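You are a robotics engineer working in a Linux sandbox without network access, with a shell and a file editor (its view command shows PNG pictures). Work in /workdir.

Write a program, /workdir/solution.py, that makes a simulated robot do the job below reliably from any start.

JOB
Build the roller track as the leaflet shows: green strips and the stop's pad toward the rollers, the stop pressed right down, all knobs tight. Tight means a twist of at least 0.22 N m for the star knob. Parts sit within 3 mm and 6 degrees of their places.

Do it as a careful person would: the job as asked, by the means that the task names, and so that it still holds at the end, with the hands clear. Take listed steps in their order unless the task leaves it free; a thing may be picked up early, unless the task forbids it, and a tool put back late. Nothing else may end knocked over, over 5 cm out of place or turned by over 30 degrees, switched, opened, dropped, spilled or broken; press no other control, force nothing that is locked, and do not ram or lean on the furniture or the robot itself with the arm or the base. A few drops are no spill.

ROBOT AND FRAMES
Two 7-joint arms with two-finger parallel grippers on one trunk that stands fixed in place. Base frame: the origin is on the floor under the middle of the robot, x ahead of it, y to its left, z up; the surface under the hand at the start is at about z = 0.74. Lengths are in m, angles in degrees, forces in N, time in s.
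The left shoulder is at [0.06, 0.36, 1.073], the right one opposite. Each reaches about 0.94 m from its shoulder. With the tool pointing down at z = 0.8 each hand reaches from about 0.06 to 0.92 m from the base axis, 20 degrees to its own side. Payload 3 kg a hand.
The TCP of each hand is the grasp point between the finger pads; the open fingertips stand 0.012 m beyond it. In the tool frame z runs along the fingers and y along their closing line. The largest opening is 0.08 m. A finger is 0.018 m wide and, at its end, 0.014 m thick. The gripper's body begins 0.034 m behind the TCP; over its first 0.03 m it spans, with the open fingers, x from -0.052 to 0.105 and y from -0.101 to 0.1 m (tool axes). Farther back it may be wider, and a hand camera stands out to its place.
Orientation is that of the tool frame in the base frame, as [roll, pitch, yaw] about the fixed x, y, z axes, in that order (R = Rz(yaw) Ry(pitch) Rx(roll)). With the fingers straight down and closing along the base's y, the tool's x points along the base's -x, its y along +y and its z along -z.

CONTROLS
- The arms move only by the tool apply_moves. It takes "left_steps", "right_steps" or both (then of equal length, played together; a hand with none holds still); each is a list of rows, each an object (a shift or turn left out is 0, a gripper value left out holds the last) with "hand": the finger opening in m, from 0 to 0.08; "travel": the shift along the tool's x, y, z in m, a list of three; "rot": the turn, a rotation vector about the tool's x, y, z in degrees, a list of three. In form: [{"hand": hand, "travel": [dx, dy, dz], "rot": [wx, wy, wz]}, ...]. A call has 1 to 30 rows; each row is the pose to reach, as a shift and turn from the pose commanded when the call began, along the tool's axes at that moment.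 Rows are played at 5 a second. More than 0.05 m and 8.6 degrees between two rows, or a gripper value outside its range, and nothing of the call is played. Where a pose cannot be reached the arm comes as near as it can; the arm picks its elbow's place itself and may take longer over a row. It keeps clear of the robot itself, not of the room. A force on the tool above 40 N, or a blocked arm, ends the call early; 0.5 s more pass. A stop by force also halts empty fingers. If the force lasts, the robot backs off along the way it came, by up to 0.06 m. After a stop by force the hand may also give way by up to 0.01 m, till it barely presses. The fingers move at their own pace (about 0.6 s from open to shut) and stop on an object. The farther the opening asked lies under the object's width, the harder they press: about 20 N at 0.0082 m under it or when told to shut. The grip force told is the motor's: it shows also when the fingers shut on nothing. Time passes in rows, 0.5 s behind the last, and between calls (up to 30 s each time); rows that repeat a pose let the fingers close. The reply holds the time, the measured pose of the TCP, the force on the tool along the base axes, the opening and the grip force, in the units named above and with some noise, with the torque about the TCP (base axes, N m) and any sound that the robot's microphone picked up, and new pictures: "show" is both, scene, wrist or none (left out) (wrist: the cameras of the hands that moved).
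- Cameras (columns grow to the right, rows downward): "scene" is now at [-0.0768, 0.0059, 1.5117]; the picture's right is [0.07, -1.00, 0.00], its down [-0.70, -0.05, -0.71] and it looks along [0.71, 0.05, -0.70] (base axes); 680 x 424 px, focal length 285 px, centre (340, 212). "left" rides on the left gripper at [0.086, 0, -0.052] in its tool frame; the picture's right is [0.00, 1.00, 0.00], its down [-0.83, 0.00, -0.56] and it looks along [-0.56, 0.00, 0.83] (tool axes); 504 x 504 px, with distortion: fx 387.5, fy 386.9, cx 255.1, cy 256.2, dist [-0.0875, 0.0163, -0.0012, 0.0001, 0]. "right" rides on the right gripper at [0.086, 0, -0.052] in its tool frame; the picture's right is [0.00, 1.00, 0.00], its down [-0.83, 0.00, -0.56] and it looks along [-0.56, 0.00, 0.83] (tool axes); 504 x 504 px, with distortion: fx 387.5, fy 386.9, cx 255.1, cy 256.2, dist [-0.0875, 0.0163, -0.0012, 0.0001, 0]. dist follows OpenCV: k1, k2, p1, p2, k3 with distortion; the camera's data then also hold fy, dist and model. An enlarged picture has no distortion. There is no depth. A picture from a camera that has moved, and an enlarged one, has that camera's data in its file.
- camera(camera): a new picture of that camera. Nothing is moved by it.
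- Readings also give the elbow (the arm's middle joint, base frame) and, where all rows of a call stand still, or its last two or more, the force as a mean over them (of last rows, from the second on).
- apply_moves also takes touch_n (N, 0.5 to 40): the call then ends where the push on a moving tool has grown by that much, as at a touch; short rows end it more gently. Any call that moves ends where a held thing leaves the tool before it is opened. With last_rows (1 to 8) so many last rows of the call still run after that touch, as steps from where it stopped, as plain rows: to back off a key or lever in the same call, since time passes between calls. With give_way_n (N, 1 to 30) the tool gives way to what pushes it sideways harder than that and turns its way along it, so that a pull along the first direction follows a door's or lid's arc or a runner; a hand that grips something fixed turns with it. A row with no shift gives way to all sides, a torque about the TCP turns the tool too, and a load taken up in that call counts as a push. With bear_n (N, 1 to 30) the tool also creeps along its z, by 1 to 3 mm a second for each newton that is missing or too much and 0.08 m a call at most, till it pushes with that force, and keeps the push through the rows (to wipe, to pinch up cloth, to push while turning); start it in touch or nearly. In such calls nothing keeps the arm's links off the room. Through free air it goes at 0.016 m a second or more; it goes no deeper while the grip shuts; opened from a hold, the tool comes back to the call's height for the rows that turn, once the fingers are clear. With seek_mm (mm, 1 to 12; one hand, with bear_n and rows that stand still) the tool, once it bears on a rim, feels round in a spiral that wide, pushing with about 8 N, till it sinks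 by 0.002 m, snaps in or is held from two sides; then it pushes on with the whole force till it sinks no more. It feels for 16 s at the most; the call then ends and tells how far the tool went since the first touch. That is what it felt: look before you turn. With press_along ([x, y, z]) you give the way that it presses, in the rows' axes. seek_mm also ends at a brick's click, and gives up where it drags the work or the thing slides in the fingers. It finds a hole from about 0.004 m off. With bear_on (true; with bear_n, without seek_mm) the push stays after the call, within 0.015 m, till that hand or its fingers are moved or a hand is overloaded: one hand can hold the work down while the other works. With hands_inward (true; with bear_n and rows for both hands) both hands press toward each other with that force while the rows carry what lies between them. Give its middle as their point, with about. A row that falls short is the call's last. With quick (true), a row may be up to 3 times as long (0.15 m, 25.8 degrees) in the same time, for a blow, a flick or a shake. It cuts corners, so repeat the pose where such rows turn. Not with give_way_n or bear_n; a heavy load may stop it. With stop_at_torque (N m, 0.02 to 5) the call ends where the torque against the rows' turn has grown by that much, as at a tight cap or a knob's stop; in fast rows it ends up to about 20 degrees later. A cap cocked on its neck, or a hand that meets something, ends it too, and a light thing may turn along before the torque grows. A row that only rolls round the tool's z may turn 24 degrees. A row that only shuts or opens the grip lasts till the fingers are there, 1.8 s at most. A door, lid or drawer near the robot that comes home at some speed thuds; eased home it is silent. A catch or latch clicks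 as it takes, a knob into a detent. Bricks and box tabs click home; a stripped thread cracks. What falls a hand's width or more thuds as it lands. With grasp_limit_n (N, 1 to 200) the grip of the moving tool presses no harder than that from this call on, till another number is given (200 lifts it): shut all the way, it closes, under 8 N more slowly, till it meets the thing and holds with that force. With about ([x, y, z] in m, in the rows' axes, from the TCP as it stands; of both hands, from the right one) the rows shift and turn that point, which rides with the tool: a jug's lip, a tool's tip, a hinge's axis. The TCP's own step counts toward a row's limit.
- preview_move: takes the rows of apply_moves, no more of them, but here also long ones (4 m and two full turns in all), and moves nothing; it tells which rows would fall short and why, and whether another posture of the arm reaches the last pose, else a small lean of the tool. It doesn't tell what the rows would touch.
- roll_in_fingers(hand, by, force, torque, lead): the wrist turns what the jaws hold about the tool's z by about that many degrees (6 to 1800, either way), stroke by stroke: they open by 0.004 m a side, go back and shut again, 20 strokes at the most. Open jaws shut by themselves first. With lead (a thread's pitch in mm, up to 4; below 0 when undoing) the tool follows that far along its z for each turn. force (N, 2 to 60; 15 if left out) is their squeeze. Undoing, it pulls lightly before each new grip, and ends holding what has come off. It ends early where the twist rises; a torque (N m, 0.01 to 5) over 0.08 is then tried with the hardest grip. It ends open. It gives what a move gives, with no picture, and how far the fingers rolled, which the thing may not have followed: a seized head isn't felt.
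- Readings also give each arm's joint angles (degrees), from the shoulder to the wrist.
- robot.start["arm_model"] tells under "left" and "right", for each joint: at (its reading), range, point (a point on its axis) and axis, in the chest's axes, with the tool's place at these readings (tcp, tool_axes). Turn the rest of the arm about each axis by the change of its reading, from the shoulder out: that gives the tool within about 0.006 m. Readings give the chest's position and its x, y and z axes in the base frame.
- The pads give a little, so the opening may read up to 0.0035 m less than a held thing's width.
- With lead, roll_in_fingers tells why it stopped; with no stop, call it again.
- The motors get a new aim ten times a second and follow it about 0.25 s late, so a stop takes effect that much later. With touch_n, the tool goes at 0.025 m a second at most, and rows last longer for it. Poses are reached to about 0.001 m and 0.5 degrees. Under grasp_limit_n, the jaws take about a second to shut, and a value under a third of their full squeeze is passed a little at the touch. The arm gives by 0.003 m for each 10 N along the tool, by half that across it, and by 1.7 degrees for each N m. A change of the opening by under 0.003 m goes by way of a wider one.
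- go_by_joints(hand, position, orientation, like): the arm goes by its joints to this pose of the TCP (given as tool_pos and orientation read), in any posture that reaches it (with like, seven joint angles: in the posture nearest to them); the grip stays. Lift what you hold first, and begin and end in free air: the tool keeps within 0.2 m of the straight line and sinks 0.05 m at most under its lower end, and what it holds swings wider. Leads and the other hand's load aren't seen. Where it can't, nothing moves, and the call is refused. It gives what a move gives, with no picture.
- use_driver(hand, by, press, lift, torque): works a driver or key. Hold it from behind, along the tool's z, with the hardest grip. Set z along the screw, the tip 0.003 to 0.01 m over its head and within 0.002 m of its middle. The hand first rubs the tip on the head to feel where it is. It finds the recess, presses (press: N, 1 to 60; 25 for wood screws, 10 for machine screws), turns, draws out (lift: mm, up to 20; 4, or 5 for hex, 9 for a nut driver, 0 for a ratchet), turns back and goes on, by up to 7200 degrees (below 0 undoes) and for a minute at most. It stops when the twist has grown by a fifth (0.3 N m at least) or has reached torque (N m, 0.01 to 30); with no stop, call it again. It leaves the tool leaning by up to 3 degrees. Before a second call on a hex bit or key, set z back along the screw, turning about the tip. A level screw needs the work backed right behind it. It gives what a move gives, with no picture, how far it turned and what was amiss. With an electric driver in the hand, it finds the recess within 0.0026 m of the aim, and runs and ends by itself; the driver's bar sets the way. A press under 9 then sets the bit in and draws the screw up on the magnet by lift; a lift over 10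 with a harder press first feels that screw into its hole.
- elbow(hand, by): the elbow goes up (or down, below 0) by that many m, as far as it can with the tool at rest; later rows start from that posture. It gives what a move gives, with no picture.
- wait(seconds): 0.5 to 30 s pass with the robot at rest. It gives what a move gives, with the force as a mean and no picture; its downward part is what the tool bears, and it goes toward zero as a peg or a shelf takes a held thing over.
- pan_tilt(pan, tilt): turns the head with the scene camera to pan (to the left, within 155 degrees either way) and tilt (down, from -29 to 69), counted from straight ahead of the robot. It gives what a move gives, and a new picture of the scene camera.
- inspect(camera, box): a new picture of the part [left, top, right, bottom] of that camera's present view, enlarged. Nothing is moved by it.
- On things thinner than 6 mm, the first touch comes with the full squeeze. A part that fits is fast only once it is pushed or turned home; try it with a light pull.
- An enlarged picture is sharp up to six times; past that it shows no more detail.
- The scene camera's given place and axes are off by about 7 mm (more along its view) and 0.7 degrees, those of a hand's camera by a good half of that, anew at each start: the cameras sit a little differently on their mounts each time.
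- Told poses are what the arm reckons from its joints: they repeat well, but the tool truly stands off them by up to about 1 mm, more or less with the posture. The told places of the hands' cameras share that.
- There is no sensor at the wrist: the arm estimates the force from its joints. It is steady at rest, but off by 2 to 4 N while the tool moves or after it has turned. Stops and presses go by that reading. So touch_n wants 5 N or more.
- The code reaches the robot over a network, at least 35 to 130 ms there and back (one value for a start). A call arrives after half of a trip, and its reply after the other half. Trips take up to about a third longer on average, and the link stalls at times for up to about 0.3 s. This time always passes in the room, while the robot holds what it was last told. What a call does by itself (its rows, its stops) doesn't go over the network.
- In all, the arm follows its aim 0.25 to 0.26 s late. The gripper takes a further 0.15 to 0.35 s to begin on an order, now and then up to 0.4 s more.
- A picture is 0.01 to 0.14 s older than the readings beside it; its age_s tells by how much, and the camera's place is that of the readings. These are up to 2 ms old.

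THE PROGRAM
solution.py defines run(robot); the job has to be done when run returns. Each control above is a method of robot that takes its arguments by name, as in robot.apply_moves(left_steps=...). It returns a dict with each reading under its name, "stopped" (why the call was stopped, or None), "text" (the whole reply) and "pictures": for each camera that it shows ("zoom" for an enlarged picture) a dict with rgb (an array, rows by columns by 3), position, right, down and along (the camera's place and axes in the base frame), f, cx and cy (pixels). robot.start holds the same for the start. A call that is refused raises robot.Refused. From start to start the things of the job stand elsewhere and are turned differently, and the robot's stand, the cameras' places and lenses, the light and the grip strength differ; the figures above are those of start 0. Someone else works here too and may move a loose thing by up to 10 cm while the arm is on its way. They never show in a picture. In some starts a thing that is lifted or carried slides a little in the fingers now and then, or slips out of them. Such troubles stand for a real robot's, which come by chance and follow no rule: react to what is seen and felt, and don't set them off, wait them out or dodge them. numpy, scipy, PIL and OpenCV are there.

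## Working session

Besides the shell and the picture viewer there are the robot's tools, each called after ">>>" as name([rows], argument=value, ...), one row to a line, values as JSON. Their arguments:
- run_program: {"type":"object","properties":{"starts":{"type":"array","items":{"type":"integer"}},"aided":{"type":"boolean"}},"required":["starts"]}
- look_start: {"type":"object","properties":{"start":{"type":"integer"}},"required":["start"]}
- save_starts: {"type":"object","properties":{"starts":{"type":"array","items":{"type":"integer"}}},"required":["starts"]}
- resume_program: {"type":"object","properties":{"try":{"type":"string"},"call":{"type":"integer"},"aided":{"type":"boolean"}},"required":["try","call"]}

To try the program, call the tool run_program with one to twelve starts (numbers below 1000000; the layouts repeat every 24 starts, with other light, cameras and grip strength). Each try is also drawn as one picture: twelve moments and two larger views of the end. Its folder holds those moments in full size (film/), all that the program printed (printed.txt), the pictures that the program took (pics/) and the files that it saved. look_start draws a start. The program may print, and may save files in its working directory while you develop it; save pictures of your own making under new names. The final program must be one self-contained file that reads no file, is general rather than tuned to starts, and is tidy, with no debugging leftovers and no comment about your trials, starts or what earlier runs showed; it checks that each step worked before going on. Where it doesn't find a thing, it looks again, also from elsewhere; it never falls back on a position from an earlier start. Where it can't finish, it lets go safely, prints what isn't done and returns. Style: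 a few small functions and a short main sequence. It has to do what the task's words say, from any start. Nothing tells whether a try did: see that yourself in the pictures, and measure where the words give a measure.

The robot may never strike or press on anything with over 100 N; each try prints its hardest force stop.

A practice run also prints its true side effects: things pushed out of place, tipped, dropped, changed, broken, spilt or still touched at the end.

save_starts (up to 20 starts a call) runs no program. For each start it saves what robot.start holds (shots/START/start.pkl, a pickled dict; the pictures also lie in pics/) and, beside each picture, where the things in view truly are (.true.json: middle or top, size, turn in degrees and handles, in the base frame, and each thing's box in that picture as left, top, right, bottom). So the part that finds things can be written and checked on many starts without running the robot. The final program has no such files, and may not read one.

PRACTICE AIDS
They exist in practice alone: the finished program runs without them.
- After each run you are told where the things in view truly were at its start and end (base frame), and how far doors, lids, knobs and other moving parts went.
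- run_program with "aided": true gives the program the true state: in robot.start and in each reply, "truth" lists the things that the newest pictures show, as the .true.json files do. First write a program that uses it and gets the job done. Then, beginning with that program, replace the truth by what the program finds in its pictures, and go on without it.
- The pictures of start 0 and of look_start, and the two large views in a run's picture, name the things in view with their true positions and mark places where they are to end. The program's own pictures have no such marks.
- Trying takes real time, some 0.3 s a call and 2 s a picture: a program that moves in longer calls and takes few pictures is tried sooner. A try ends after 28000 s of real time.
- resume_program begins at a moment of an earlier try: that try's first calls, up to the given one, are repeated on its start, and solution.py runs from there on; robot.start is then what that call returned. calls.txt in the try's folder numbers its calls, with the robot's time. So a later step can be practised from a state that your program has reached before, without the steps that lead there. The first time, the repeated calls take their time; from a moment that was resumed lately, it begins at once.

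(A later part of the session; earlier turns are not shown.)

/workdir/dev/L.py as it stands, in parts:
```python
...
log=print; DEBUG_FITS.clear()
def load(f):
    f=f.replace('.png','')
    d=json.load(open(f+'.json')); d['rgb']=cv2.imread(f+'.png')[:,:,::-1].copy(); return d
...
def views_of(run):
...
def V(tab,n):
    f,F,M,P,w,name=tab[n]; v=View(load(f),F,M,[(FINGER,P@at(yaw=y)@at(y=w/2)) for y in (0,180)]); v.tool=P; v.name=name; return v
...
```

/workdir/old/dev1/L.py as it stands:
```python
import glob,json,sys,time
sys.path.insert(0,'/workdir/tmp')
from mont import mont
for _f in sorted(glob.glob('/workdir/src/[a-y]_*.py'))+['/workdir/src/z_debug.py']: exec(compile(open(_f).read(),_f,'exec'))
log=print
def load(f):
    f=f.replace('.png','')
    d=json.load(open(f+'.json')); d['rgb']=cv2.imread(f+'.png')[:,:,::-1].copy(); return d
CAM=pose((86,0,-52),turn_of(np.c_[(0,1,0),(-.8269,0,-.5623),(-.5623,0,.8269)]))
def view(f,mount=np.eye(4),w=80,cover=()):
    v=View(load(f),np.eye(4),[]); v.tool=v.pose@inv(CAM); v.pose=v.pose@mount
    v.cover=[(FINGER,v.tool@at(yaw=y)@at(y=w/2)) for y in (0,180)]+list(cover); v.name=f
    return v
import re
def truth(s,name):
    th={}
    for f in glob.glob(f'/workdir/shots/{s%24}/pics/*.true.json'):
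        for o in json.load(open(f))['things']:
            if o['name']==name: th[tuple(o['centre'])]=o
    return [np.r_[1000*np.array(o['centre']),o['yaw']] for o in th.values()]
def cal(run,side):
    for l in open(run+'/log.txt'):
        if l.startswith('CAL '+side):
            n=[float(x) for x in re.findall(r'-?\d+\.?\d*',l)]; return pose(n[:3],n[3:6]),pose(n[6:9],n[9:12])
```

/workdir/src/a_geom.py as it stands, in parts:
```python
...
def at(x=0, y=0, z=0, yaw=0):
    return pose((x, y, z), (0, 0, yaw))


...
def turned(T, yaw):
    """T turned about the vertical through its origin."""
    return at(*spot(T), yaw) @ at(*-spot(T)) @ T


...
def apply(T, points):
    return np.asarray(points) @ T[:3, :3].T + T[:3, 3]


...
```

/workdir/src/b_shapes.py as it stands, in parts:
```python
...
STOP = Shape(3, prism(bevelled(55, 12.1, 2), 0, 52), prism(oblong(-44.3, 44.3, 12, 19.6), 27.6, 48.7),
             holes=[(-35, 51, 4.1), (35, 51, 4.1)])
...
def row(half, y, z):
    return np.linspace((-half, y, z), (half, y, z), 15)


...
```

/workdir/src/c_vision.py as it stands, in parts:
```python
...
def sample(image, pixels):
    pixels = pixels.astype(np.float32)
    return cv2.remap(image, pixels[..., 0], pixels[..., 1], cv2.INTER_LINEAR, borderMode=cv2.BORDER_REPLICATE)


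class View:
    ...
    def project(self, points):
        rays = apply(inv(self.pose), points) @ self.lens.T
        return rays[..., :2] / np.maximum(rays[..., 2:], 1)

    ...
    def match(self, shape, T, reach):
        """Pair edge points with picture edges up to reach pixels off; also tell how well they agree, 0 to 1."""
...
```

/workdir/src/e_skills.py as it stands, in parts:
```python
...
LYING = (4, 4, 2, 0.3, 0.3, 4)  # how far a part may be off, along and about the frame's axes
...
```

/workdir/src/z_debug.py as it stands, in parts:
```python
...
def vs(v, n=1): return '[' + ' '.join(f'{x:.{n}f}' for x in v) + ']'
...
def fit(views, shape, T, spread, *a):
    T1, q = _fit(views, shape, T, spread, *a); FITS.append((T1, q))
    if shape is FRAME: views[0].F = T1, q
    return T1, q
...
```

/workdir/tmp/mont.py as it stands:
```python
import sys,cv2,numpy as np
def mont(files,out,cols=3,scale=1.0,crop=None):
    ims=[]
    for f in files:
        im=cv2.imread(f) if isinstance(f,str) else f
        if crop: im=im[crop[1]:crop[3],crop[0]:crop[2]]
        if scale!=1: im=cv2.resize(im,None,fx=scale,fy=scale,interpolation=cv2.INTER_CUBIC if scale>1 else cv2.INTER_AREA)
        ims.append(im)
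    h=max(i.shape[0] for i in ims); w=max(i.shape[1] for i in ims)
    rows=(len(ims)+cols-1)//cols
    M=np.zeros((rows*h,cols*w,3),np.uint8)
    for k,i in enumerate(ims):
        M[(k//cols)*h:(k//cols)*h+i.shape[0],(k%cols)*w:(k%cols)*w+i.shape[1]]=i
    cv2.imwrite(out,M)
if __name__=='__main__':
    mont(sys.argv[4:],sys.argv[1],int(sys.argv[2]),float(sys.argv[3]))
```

```bash
cd /workdir && python3 - <<'E'
import pickle
s=pickle.load(open('shots/0/start.pkl','rb'))
import pprint
for k in ('left',):
    pprint.pprint(s['arm_model'][k],width=200)
print(s.keys())
E
cat shots/0/pics/*scene.true.json | python3 -c "
import json,sys
for o in json.load(sys.stdin)['things']: print({k:v for k,v in o.items() if k!='box'})" | cut -c1-250 | head -30
```

```text
{'at': [-0.86, -4.86, 3.13, 130.72, 0.32, 54.14, 1.92],
 'axis': [[0.0, 0.0, -1.0], [-0.0151, 0.9999, 0.0], [0.0847, 0.0013, -0.9964], [0.0394, 0.9992, 0.0046], [-0.8099, 0.0292, 0.5858], [0.0361, 0.9994, 0.0001], [0.0, -0.0001, 1.0]],
 'point': [[0.06, 0.36, 0.0], [0.06, 0.36, 0.0], [0.0332, 0.3596, 0.3149], [0.1154, 0.3563, 0.3218], [0.4746, 0.3429, 0.1637], [0.4746, 0.3429, 0.1637], [0.5626, 0.3397, 0.0567]],
 'range': [[-164.0, 164.0], [-99.0, 99.0], [-164.0, 164.0], [6.0, 174.0], [-164.0, 164.0], [-33.0, 179.0], [-209.0, 119.0]],
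 'slides': [False, False, False, False, False, False, False],
 'tcp': [0.5626, 0.3397, -0.0433],
 'tool_axes': [[-1.0, 0.0027, 0.0], [0.0027, 1.0, 0.0001], [0.0, 0.0001, -1.0]]}
dict_keys(['stopped', 'text', 'time', 'left_tool_pos', 'left_orientation', 'left_wrist_force', 'left_ft_torque', 'left_width', 'left_grip_force', 'left_joint angles', 'left_elbow', 'right_tool_pos', 'right_orientation', 'right_wrist_force', 'right_ft_torque', 'right_width', 'right_grip_force', 'right_joint angles', 'right_elbow', 'chest position', 'chest axes', 'head pan, tilt', 'pictures', 'arm_model'])
{'name': 'steel roller', 'centre': [0.714, 0.352, 0.76], 'size': [0.029, 0.156, 0.029], 'yaw': -75.0, 'tilt': 0, 'foot_top_z': [0.745, 0.774]}
{'name': 'steel roller', 'centre': [0.743, 0.24, 0.76], 'size': [0.029, 0.156, 0.029], 'yaw': -75.0, 'tilt': 0, 'foot_top_z': [0.745, 0.774]}
{'name': 'steel roller', 'centre': [0.813, -0.245, 0.76], 'size': [0.029, 0.156, 0.029], 'yaw': -86.0, 'tilt': 0, 'foot_top_z': [0.745, 0.774]}
{'name': 'steel roller', 'centre': [0.817, -0.303, 0.76], 'size': [0.029, 0.156, 0.029], 'yaw': -86.0, 'tilt': 0, 'foot_top_z': [0.745, 0.774]}
{'name': 'brake roller', 'centre': [0.729, 0.296, 0.76], 'size': [0.029, 0.156, 0.029], 'yaw': -75.0, 'tilt': 0, 'foot_top_z': [0.745, 0.774]}
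{'name': 'steel roller', 'centre': [0.82, -0.361, 0.76], 'size': [0.029, 0.156, 0.029], 'yaw': -86.0, 'tilt': 0, 'foot_top_z': [0.745, 0.774]}
{'name': 'guide rail', 'centre': [0.554, 0.192, 0.75], 'size': [0.312, 0.028, 0.02], 'yaw': -85.0, 'tilt': 0, 'foot_top_z': [0.74, 0.76]}
{'name': 'guide rail', 'centre': [0.606, -0.182, 0.75], 'size': [0.312, 0.028, 0.02], 'yaw': -92.0, 'tilt': 0, 'foot_top_z': [0.74, 0.76]}
{'name': 'star knob', 'centre': [0.702, -0.508, 0.751], 'size': [0.034, 0.032, 0.022], 'yaw': -118.0, 'tilt': 0, 'foot_top_z': [0.74, 0.762]}
{'name': 'star knob', 'centre': [0.66, -0.434, 0.751], 'size': [0.034, 0.032, 0.022], 'yaw': -118.0, 'tilt': 0, 'foot_top_z': [0.74, 0.762]}
{'name': 'star knob', 'centre': [0.783, -0.434, 0.751], 'size': [0.034, 0.032, 0.022], 'yaw': -103.0, 'tilt': 0, 'foot_top_z': [0.74, 0.762]}
{'name': 'star knob', 'centre': [0.901, -0.448, 0.751], 'size': [0.034, 0.032, 0.022], 'yaw': -125.0, 'tilt': 0, 'foot_top_z': [0.74, 0.762]}
{'name': 'end stop', 'centre': [0.723, 0.467, 0.766], 'size': [0.032, 0.11, 0.052], 'yaw': -83.0, 'tilt': 0, 'foot_top_z': [0.74, 0.792]}
{'name': 'roller cradle', 'centre': [0.729, 0.296, 0.749], 'size': [0.168, 0.1, 0.019], 'yaw': -75.0, 'tilt': 0, 'foot_top_z': [0.74, 0.759]}
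{'name': 'roller cradle', 'centre': [0.817, -0.303, 0.749], 'size': [0.168, 0.1, 0.019], 'yaw': -86.0, 'tilt': 0, 'foot_top_z': [0.74, 0.759]}
```

```bash
cd /workdir && grep -n "STEP\|TROUBLE" runs/024_start25/log.txt | cut -c1-90 | tr '\n' ';' | cut -c1-2500; echo; grep -h "seen.* stop" runs/024_*/log.txt | cut -c1-170
```

```text
3:STEP 0 find_frame right call 2 04:52:27;11:STEP 1 find_frame left call 11 04:52:44;19:STEP 2 fit_roller left call 21 04:53:06;38:STEP 3 fit_roller left call 39 04:53:58;66:STEP 4 fit_roller right call 66 04:55:25;78:TROUBLE 77 stopped in row 7 (right hand): the held thing left the tool; the commanded p;98:STEP 5 fit_roller right call 96 04:56:55;119:STEP 6 fit_roller left call 116 04:57:43;139:STEP 7 fit_roller right call 135 04:58:31;161:STEP 8 pass_stop left call 156 04:59:35;173:TROUBLE 167 stopped in row 9 (left hand): the held thing left the tool; the commanded ;192:STEP 9 fit_stop right call 185 05:01:12;210:STEP 10 press_stop right call 202 05:01:55;217:STEP 11 fit_near_rail right call 208 05:02:06;243:STEP 12 pass_far_rail left call 239 05:03:22;262:STEP 13 fit_far_rail left call 257 05:04:12;289:TROUBLE 278 the rail doesn't sit right;321:STEP 14 pass_knob right call 305 05:05:41;341:STEP 15 start_knob left call 324 05:06:15;361:STEP 16 tighten_knob left call 343 05:06:53;419:TROUBLE 400 the knob isn't down and tight;517:STEP 17 pass_knob right call 497 05:11:51;536:STEP 18 start_knob left call 515 05:12:29;555:STEP 19 tighten_knob left call 533 05:13:06;650:STEP 20 start_knob right call 627 05:18:31;660:TROUBLE 636 stopped in row 4 (right hand): the held thing left the tool; the commanded;683:STEP 21 tighten_knob right call 658 05:19:39;742:TROUBLE 716 stopped in row 14 (right hand): the force on the tool passed its limit at ;768:STEP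 22 start_knob right call 741 05:24:35;773:TROUBLE 746 the knob isn't seen where it should be;800:STEP 23 tighten_knob right call 771 05:25:34;870:TROUBLE 840 the knob isn't down and tight;

    seen 0160_l stop [-11.8 451.8 0.0]-31:0.90
    seen 0162_l stop [-11.3 452.4 0.2]-31:0.90 [-11.3 452.4 0.2]-31:0.88 [-3.7 447.8 -0.1]-31:0.20 [-24.9 460.6 -0.0]-31:0.06
    seen 0171_l stop [-47.9 471.5 -0.1]-23:0.90
    seen 0173_l stop [-47.4 471.9 0.1]-23:0.89 [-62.1 478.1 0.1]-23:0.06
    seen 0189_r stop [-79.4 0.2 49.6]-90:0.80 [-79.3 0.4 49.4]90:0.73 [-79.3 11.4 49.2]90:0.21 [-79.4 -8.4 49.9]-90:0.18 [-79.4 7.8 49.8]-90:0.10 [-79.4 16.3 50.1]-90:0.0
    seen 0138_l stop [26.2 468.8 -0.6]-15:0.87
    seen 0142_l stop [-78.0 439.4 0.0]-8:0.90 [-78.0 439.4 0.1]-8:0.90 [-78.0 439.5 0.1]172:0.67
    seen 0144_l stop [-77.8 439.3 -0.3]-8:0.84 [-68.9 438.1 -0.1]-8:0.20 [-93.5 441.5 -0.2]-8:0.06
    seen 0160_r stop [-78.0 -0.3 49.8]-90:0.76 [-78.2 -0.1 49.7]90:0.72 [-77.9 8.6 50.4]-90:0.20 [-78.0 -8.7 50.4]-90:0.12
    seen 0147_l stop [-108.3 450.6 -0.1]-39:0.89 [-108.4 450.3 0.2]141:0.74
    seen 0149_l stop [-109.1 450.2 -0.4]-39:0.79 [-109.1 450.1 -0.4]141:0.66 [-109.1 450.2 -0.4]141:0.66 [-121.5 460.1 -0.0]-39:0.08
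    seen 0161_l stop [-108.4 450.7 -0.1]-39:0.89 [-108.6 450.4 0.3]141:0.72
    seen 0163_l stop [-109.1 450.5 -0.3]-39:0.75 [-109.1 450.5 -0.3]141:0.65 [-121.5 460.6 -0.0]-39:0.08
    seen 0146_l stop [-155.2 418.6 0.2]-6:0.84 [-155.2 418.4 0.3]174:0.77
    seen 0148_l stop [-156.0 417.0 -0.3]-6:0.89 [-156.0 417.0 -0.2]174:0.75 [-156.0 417.0 -0.2]174:0.75 [-165.2 417.9 0.1]-6:0.17 [-172.3 418.7 0.2]-6:0.04
    seen 0165_r stop [-78.7 -0.4 49.3]-90:0.81 [-74.7 -0.7 49.4]-97:0.20 [-78.7 8.3 49.4]-90:0.20
    seen 0138_l stop [25.0 457.7 0.5]25:0.81 [3.1 447.7 0.5]25:0.08
    seen 0151_l stop [-187.7 370.7 0.1]-29:0.83 [-187.6 370.8 0.4]150:0.60 [-186.1 374.5 -0.1]-23:0.38
    seen 0153_l stop [-187.8 370.8 0.2]-29:0.83 [-190.0 367.5 0.2]144:0.20
    seen 0169_r stop [-78.0 0.3 49.9]-90:0.81 [-78.1 0.4 49.8]90:0.73 [-78.0 -7.2 50.1]-90:0.16 [-78.1 8.5 50.2]-90:0.08
    seen 0142_l stop [-26.3 460.5 -0.4]-8:0.87
    seen 0144_l stop [-26.7 460.6 -0.7]-8:0.89 [-18.1 459.4 -0.4]-8:0.20 [-33.1 461.6 -0.6]-8:0.15
    seen 0160_r stop [-78.1 0.4 49.6]-90:0.82 [-78.2 0.2 49.7]90:0.74 [-78.1 10.4 49.5]90:0.21 [-78.1 -7.3 49.8]-90:0.18 [-78.1 16.7 50.2]-90:0.08 [-78.1 9.6 49.8]-90:0.0
    seen 0142_l stop [-54.5 436.2 0.0]11:0.90
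    seen 0144_l stop [-53.9 436.1 -0.4]11:0.89 [-44.4 438.0 -0.3]11:0.20 [-61.2 434.7 -0.3]11:0.13 [-69.4 433.1 -0.1]11:0.06
    seen 0160_r stop [-78.8 -0.4 49.8]-90:0.80 [-78.7 -0.2 49.7]90:0.73 [-78.8 7.9 50.0]-90:0.23 [-78.6 8.0 49.9]90:0.21 [-79.0 -16.4 49.8]-90:0.06
    seen 0146_l stop [-53.4 468.4 0.1]-25:0.89
    seen 0148_l stop [-53.5 468.2 0.1]-25:0.86 [-44.3 464.0 -0.1]-25:0.20
    seen 0164_r stop [-80.1 0.3 49.6]-90:0.84 [-80.2 0.4 49.5]90:0.74 [-80.1 8.4 49.6]-90:0.20 [-80.2 8.5 49.5]90:0.19 [-80.1 16.6 49.9]-90:0.08 [-80.1 -16.7 49.6]-90:0.0
    seen 0148_l stop [-201.6 356.3 -0.0]7:0.73 [-201.6 356.1 -0.2]-173:0.61
    seen 0150_l stop [-201.6 355.5 -0.5]7:0.75 [-201.6 355.3 -0.5]-173:0.67 [-218.0 353.4 -0.0]7:0.12
    seen 0167_r stop [-78.5 -0.7 50.2]-90:0.78 [-78.7 -0.7 50.1]90:0.71 [-78.6 9.2 50.0]-90:0.20 [-78.5 -8.4 50.0]-90:0.16
    seen 0142_l stop [-3.4 442.3 0.6]31:0.83 [-3.3 442.3 0.5]-149:0.80
```

```bash
cd /workdir && dev/lb 024_start25 257 304 | cut -c1-150; dev/lb 024_start25 634 645 | cut -c1-150; python3 tmp/mont.py tmp/m.jpg 3 0.6 runs/024_start47/o_0142_l.jpg runs/024_start29/o_0160_r.jpg runs/024_start45/o_0150_l.jpg runs/024_start25/o_0277_l.jpg runs/024_start25/o_0278_r.jpg
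```

```text
 #257 l 442.7 [-30.8 56.5 132.8] -95.6 0.5 F [-0.2 1.3 -2.4] w 37.5 0.1
STEP 13 fit_far_rail left call 257 05:04:12
 #258 l 443.7 [-31.1 56.1 199.8] -95.6 0.5 F [1.9 0 -1.6] w 37.5 0
 #259 l 449.1 [-200.1 399.7 259.9] 90.1 0.3 F [7.8 -4.7 -2.6] w 37.5 0
 #260 l 452.1 [-21.9 216.8 216.1] -5.8 31.8 F [5.3 -5.6 -3.4] w 37.5 0.1
 #261 r 454.2 [-52.6 -103.7 213.7] -5.5 32 F [0.5 0.1 0.6] w 37.5 0
 #262 l 455.9 [-24.7 186.5 155.9] -5.9 32 F [7.1 -6.8 -3.9] w 80 0
 #262 r 455.9 [-50 -72.8 154.1] -5.8 32.6 F [-0.3 -0.7 -0.7] w 80 0.1
  m 0263_l RAIL n2 d [-1.1 -2 0.3] [-0.1 0.1 0] at [-27.7 53.8 54.2] [0.2 -0.5 84.5] q 0.93 F[0.1 0.3 -0.3]0.65 F[-0.3 -0.2 0.1]0.73
 #265 l 457.3 [-25.8 182.6 116] -5.6 32 F [7.7 -8.4 -3.3] w 80 0.1
 #265 r 457.3 [-50 -74.1 113.5] -5.8 32.5 F [-0.2 0 0.2] w 80 0.1
 #266 l 459.1 [-25.6 183.3 86] -5.8 31.8 F [-0.1 1.9 1] w 80 0
 #266 r 459.1 [-51 -73.7 84.1] -5.8 32.5 F [0.9 0.1 -1.1] w 80 0.2
 #267 l 462.1 [-26 175.5 86.1] -5.3 31.4 F [0.1 18.1 -1] w 80 0.1
 #267 r 462.1 [-47.6 -65.5 83.9] -5.8 31.7 F [-1.6 -15.5 -0.4] w 80 0.3
 #268 l 468.6 [33.6 141.1 119.4] -1.9 31.4 F [-0.5 18.8 0.2] w 80 0.3
 #268 r 468.6 [28.1 -100.7 116.3] -2.5 31.8 F [-0.1 -17.8 -1.4] w 80 0.3
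 #269 l 471.8 [68.1 120.9 119.6] 0 31.4 F [-0.3 19.8 -0.1] w 80 0.6
 #269 r 471.8 [71.5 -120.7 116.9] -0.4 31.6 F [-0.7 -17.9 -1.3] w 80 0.2
  m 0270_l RAIL n2 d [0.8 0.2 -0.2] [0.4 0.5 0.5] at [79.8 0.2 87.8] [0.7 0.1 90.5] q 0.76 F[-0.2 -0.2 -0.3]0.68 F[-0.2 0.1 -0.1]0.48
 #272 l 473.9 [68.1 120.9 112.6] 0 31.3 F [1 19.1 -0.7] w 80 0.2
 #272 r 473.9 [69.8 -120.9 111.4] -0.5 31.6 F [0.1 -18.2 -0.2] w 80 0.3
  m 0273_l RAIL n2 d [-0.7 -0.3 1] [-0.2 -0.1 -0.4] at [79 -0.1 81.7] [0.5 0.3 90.2] q 0.75 F[0 -0.2 -0.4]0.59 F[0 0.1 0]0.53
 #275 l 477.6 [69 120.6 88] 0 31.4 F [-0.4 19 0.8] w 80 0.2
 #275 r 477.6 [69.8 -121.2 86.7] -0.5 31.5 F [-2.3 -17.1 -2.3] w 80 0.1
 #276 l 481.4 [47.1 127.9 138.6] -0.4 31.8 F [0.2 0.7 -1.4] w 80 0.1
 #276 r 481.4 [48.2 -129.6 137.3] -0.3 32.1 F [-0.4 0.5 -1.7] w 80 0.1
  m 0277_l RAIL n8 d [2.1 0.1 0.5] [-0.1 0 -0.8] at [81.1 0.1 50.5] [-0.1 0 89.2] q 0.48 F[-2.8 -0.5 1.2]0.31 F[-0.3 -0.3 0.8]0.73
TROUBLE 278 the rail doesn't sit right
 #279 l 483.1 [47.1 127.8 138.5] -0.4 31.8 F [0.8 0.5 -0.6] w 80 0
 #280 l 484.6 [46.4 127.9 198.3] -0.4 31.8 F [-0.4 1 -0.9] w 80 0
 #281 r 485.6 [48.1 -129.4 137.4] -0.3 32.1 F [0.1 0.2 -1.7] w 80 0
 #282 r 487.2 [47.5 -128.8 198] -0.3 32.1 F [0.4 0.7 -1.2] w 80 0
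 #283 l 489.7 [-200 400 259.9] 90.2 0.2 F [-0.4 2.3 0.1] w 80 0.1
 #284 r 492.1 [-200.1 -400.8 259.9] -90 0.3 F [-2.7 1.5 -1.2] w 80 0.1
 #285 l 494.7 [72.6 160.5 211.1] -0.9 32 F [-1.6 0.4 -1.6] w 80 0.1
 #286 r 497.2 [68.4 -161 211.6] -0.5 31.8 F [1.6 1.5 -0.7] w 80 0
 #287 l 498.5 [72.5 131 150.5] -0.8 32 F [-1.8 1.3 0.3] w 80 0.1
 #287 r 498.5 [68.4 -129.8 151.1] -0.6 31.7 F [0.9 1.4 -2.6] w 80 0.1
  m 0288_l RAIL n2 d [-1.1 -0.1 -0.1] [0 0 0.6] at [80.1 0 50.4] [-0.1 0 89.9] q 0.69 F[-0.9 -0.6 -0.1]0.79 F[-0.5 0.4 0.6]0.61
 #290 l 500.1 [69.4 129.3 111.2] 0.2 32.1 F [-0.9 0.6 -0.7] w 80 0
 #290 r 500.1 [69.5 -128.8 111.9] -0.4 32.2 F [1.6 0.8 -2.1] w 80 0
 #291 l 501.9 [69.6 128.6 82.4] -0.3 32.1 F [-0.4 1.2 0.2] w 80 0.2
 #291 r 501.9 [70 -128.3 83.2] 0 32.1 F [1.7 -1 3] w 80 0
 #292 l 504.6 [71.2 121.1 81.1] 0.2 31.2 F [-3.5 17.3 1.2] w 80 0.1
 #292 r 504.6 [70.6 -120.9 83.1] -0.3 31.5 F [-2.4 -16.7 4.1] w 80 0.2
 #293 l 507.4 [70.3 120.6 116.5] 0 31.4 F [0.9 15.6 -2.6] w 80 0.6
 #293 r 507.4 [69.5 -121.2 115.2] -0.5 31.3 F [-1 -15.7 -0.7] w 80 0.4
  m 0294_l RAIL n2 d [-0.6 -0.2 -4.1] [0.8 0.2 -0.3] at [78.4 -0.2 83.9] [0.8 -0.4 89.7] q 0.75 F[-0.3 -0.2 -0.3]0.52 F[0.1 -0.2 0.1]0.45
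 #296 l 509.2 [69.9 121.1 113.6] 0 31.5 F [1.4 16.1 -0.1] w 80 0.1
 #296 r 509.2 [70.4 -121.1 114.8] -0.4 31.4 F [-1.5 -15.3 -0.5] w 80 0.2
  m 0297_l RAIL n2 d [0.6 -0.2 0.9] [-0.4 0 0.2] at [78.5 0 82.1] [0.4 -0.1 89.9] q 0.79 F[-0.1 0 -0.1]0.56 F[-0.1 0 -0.1]0.51
 #299 l 510.7 [70.3 121.2 113.5] 0.1 31.5 F [0.7 15.4 -0.7] w 80 0.1
 #299 r 510.7 [71 -120.9 114.6] -0.4 31.3 F [-1.5 -15.3 -0.4] w 80 0.5
  m 0300_l RAIL n2 d [-0.1 0 0] [0 0 0] at [79.1 0.1 82] [0.4 0 89.9] q 0.75 F[-0.1 0 -0.2]0.55 F[0 0 -0.1]0.55
 #302 l 514.4 [70.8 121.1 88.5] 0.1 31.4 F [0.5 16 -1.1] w 80 0.1
 #302 r 514.4 [71.2 -121 90] -0.4 31.3 F [-0.2 -15.4 -0.8] w 80 0
 #303 l 518.2 [49.6 130.7 139.1] 0.3 32 F [0.5 -0.1 -1.9] w 80 0
 #303 r 518.2 [49.7 -129.9 142] -0.2 31.9 F [0.2 0.5 0.6] w 80 0
  m 0304_l RAIL n2 d [-0.6 0.2 -0.9] [0.4 0.3 -0.1] at [78.4 0.2 49.1] [0.6 -0.1 89.9] q 0.65 F[0 -0.4 -0.3]0.75 F[0.1 -0.1 0.7]0.62
  take 0634_r KNOB n50 d [1.2 -0.2 -1.8] [-0.5 0 0.3] at [-78.1 111.7 72.6] [-0.3 -0.1 -40.1] q 0.30
 #635 r 1137.2 [-79.6 111.6 93] -10.1 35 F [-3.7 -1.2 -0.7] w 33.2 21.5
 #636 r 1138.5 [-76.6 107.3 155.5] -10.4 35.8 F [1.7 -0.7 0.4] w 0 17.2 stopped in row 4 (right hand): the held thing left the tool; the commanded pos
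TROUBLE 636 stopped in row 4 (right hand): the held thing left the tool; the commanded pose is now the measured one
 #637 r 1139.7 [-77.2 109.8 153.5] -10.3 35.8 F [0.7 0.4 -0.4] w 9.9 0
 #638 r 1141.3 [-77.5 110.3 213.8] -10.3 35.8 F [0.5 -0.3 -1.8] w 9.9 0.1
 #639 r 1142.8 [-90.5 -350.4 331.8] -90.2 24.8 F [-1 -1.3 0.5] w 9.9 0.1
 seen 0640_r knob [-125.6 -371.6 -0.2]-13:0.85 [77.3 -482.2 -0.2]16:0.67 [188.6 -90.1 -0.5]-29:0.25 [186 -72.9 -0.2]-29:0.21 [-75.9 -59
 #641 r 1147.9 [-125.9 -372.7 105.7] -149.8 5.3 F [-1.3 -0.4 1.8] w 80 0.1
 seen 0642_r knob [-124.3 -371.3 -0.8]-11:0.65 [-132.2 -378.3 -0.3]-25:0.22 [-118.9 -363.4 -0.2]1:0.17 [-114.9 -373.2 -0.2]-12:0.12
 #643 r 1149.1 [-124.9 -371.7 59.7] -150.2 0.3 F [-1.2 -0.9 1.1] w 49 0
 #644 r 1151.5 [-125.1 -370.9 15.2] -150.1 0.3 F [-1.2 1.6 0.6] w 49 0.1
  take 0645_r KNOB n2 d [0.5 0 0.4] [0 0 0] at [-123.8 -371.4 -0.4] [0 0 -10.7] q 0.61
```

View /workdir/tmp/m.jpg

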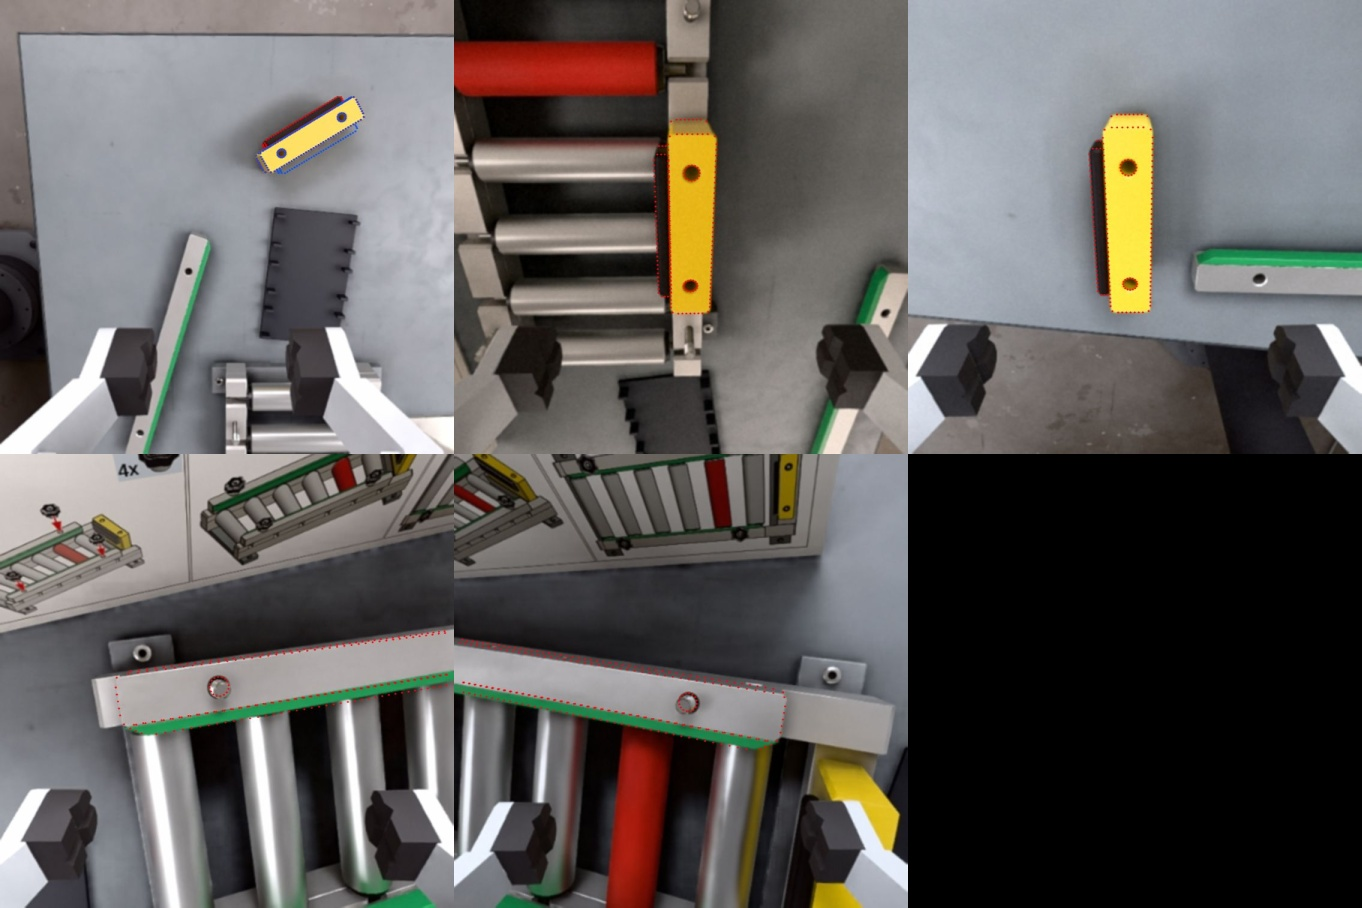

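```bash
cd /workdir/dev && cat > t31.py <<'E'
from L import *
for run in sorted(glob.glob('/workdir/runs/02[14]_*')):
    tab=None
    for l in open(run+'/log.txt'):
        m=re.match(r'\s+seen (\d+)_. stop \[(.*?)\](-?\d+):(\S+)',l)
        if m:
            tab=tab or views_of(run)
            if int(m[1]) not in tab: continue
            v=V(tab,int(m[1])); T=at(*map(float,m[2].split()),float(m[3]))
            g=lambda P: np.median(sample(v.image,v.project(apply(T,P))[None])[0][:,1])
            print(f"{run[-2:]} {g(row(38,17,47)):.0f}/{g(row(38,-17,47)):.0f} y{g(row(25,0,51)):.0f} m{np.median(v.image):.0f}",end=' | ')
F=[]
for run in sorted(glob.glob('/workdir/runs/024_*')):
    for l in open(run+'/log.txt'):
        for m in re.finditer(r'F\[(.*?)\](\d\.\d+)',l): F.append([*map(float,m[1].split()),float(m[2])])
F=np.array(F); print()
for a,b in (0,.25),(.25,.35),(.35,.45),(.45,.55),(.55,.7),(.7,1):
    f=F[(F[:,3]>=a)&(F[:,3]<b)]
    if len(f): print(a,b,len(f),f[:,:3].std(0),abs(f[:,:3]).max(0))
E
python3 t31.py
```

```text
25 145/97 y211 m143 | 25 54/83 y223 m153 | 25 58/127 y245 m166 | 25 31/53 y229 m105 | 26 27/89 y199 m119 | 29 27/51 y206 m128 | 29 38/101 y209 m134 | 29 23/55 y182 m93 | 31 26/22 y203 m124 | 31 24/35 y192 m118 | 31 30/23 y219 m134 | 31 26/39 y199 m122 | 34 34/39 y200 m130 | 34 34/44 y198 m122 | 34 18/83 y164 m99 | 39 154/148 y151 m138 | 39 36/107 y204 m136 | 39 25/50 y209 m98 | 40 35/65 y199 m110 | 43 38/72 y188 m107 | 45 32/61 y199 m108 | 47 41/114 y224 m157 | 
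0 0.25 61 [0.16 0.09 0.2 ] [0.9 0.4 1.2]
0.25 0.35 22 [0.77 0.38 0.63] [2.8 1.  1.7]
0.35 0.45 99 [0.65 0.51 0.71] [1.8 1.5 2.2]
0.45 0.55 180 [0.59 0.52 0.63] [1.7 1.7 2. ]
0.55 0.7 161 [0.53 0.35 0.59] [1.6 1.1 2. ]
0.7 1 93 [0.57 0.34 0.31] [2.2 1.  0.8]
```

```bash
cd /workdir/dev && ls ../runs/024_start25/pics | head -8; ls ../runs/024_start25/pics/*.png | wc -l; wc -l ../runs/024_start25/views.txt; cat ../runs/024_start25/pics/$(ls ../runs/024_start25/pics | grep json | sed -n 20p) | cut -c1-600; cat > t31.py <<'E'
from L import *
import L
def ls(normals, agree):
    some, every = (normals.T * agree) @ normals + 2 * agree.mean() * np.eye(2), normals.T @ normals + 2 * np.eye(2)
    L.E=np.sort(np.linalg.eigvals(inv(every) @ some).real); return L.E[0]
L.least_share=ls
for run in sorted(glob.glob('/workdir/runs/024_*')):
    tab=None
    for l in open(run+'/log.txt'):
        m=re.match(r'\s+seen (\d+)_. stop \[(.*?)\](-?\d+):(\S+)',l)
        if m:
            tab=tab or views_of(run)
            if int(m[1]) not in tab: continue
            v=V(tab,int(m[1])); T=at(*map(float,m[2].split()),float(m[3]))
            print(run[-2:],end=' ')
            for y in 0,180: fit([v],STOP,turned(T,y),LYING,6); print(vs(L.E,2),end='')
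            print(end=' | ')
E
python3 t31.py
```

```text
000_left.json
000_left.png
000_right.json
000_right.png
000_scene.json
000_scene.png
006_right.json
006_right.png
300
297 ../runs/024_start25/views.txt
{"position": [0.8555, 0.3455, 0.9754], "right": [-0.0856, -0.9963, -0.0057], "down": [-0.9262, 0.0775, 0.3689], "along": [-0.3671, 0.0369, -0.9294], "f": 387.5, "cx": 255.1, "cy": 256.2, "fy": 386.9, "dist": [-0.0875, 0.0163, -0.0012, 0.0001, 0], "model": "radial", "age_s": 0.027}
25 [0.02 0.52][0.02 0.48] | 25 [0.92 0.98][0.76 0.83] | 25 [0.89 1.00][0.73 0.81] | 25 [0.80 0.95][0.73 0.79] | 26 [0.87 0.99][0.66 0.77] | 29 [0.90 0.99][0.67 0.84] | 29 [0.84 0.99][0.74 0.79] | 29 [0.76 0.91][0.72 0.76] | 31 [0.89 1.00][0.74 0.83] | 31 [0.78 0.98][0.66 0.73] | 31 [0.89 1.00][0.71 0.83] | 31 [0.75 0.99][0.65 0.75] | 34 [0.84 1.00][0.79 0.80] | 34 [0.89 1.00][0.75 0.81] | 34 [0.81 0.93][0.73 0.80] | 39 [0.00 0.00][0.00 0.01] | 39 [0.89 0.99][0.74 0.83] | 39 [0.83 0.97][0.73 0.81] | 40 [0.78 0.94][0.73 0.78] | 43 [0.82 0.94][0.74 0.81] | 45 [0.79 0.92][0.71 0.77] | 47 [0.83 0.99][0.80 0.82] | 
```

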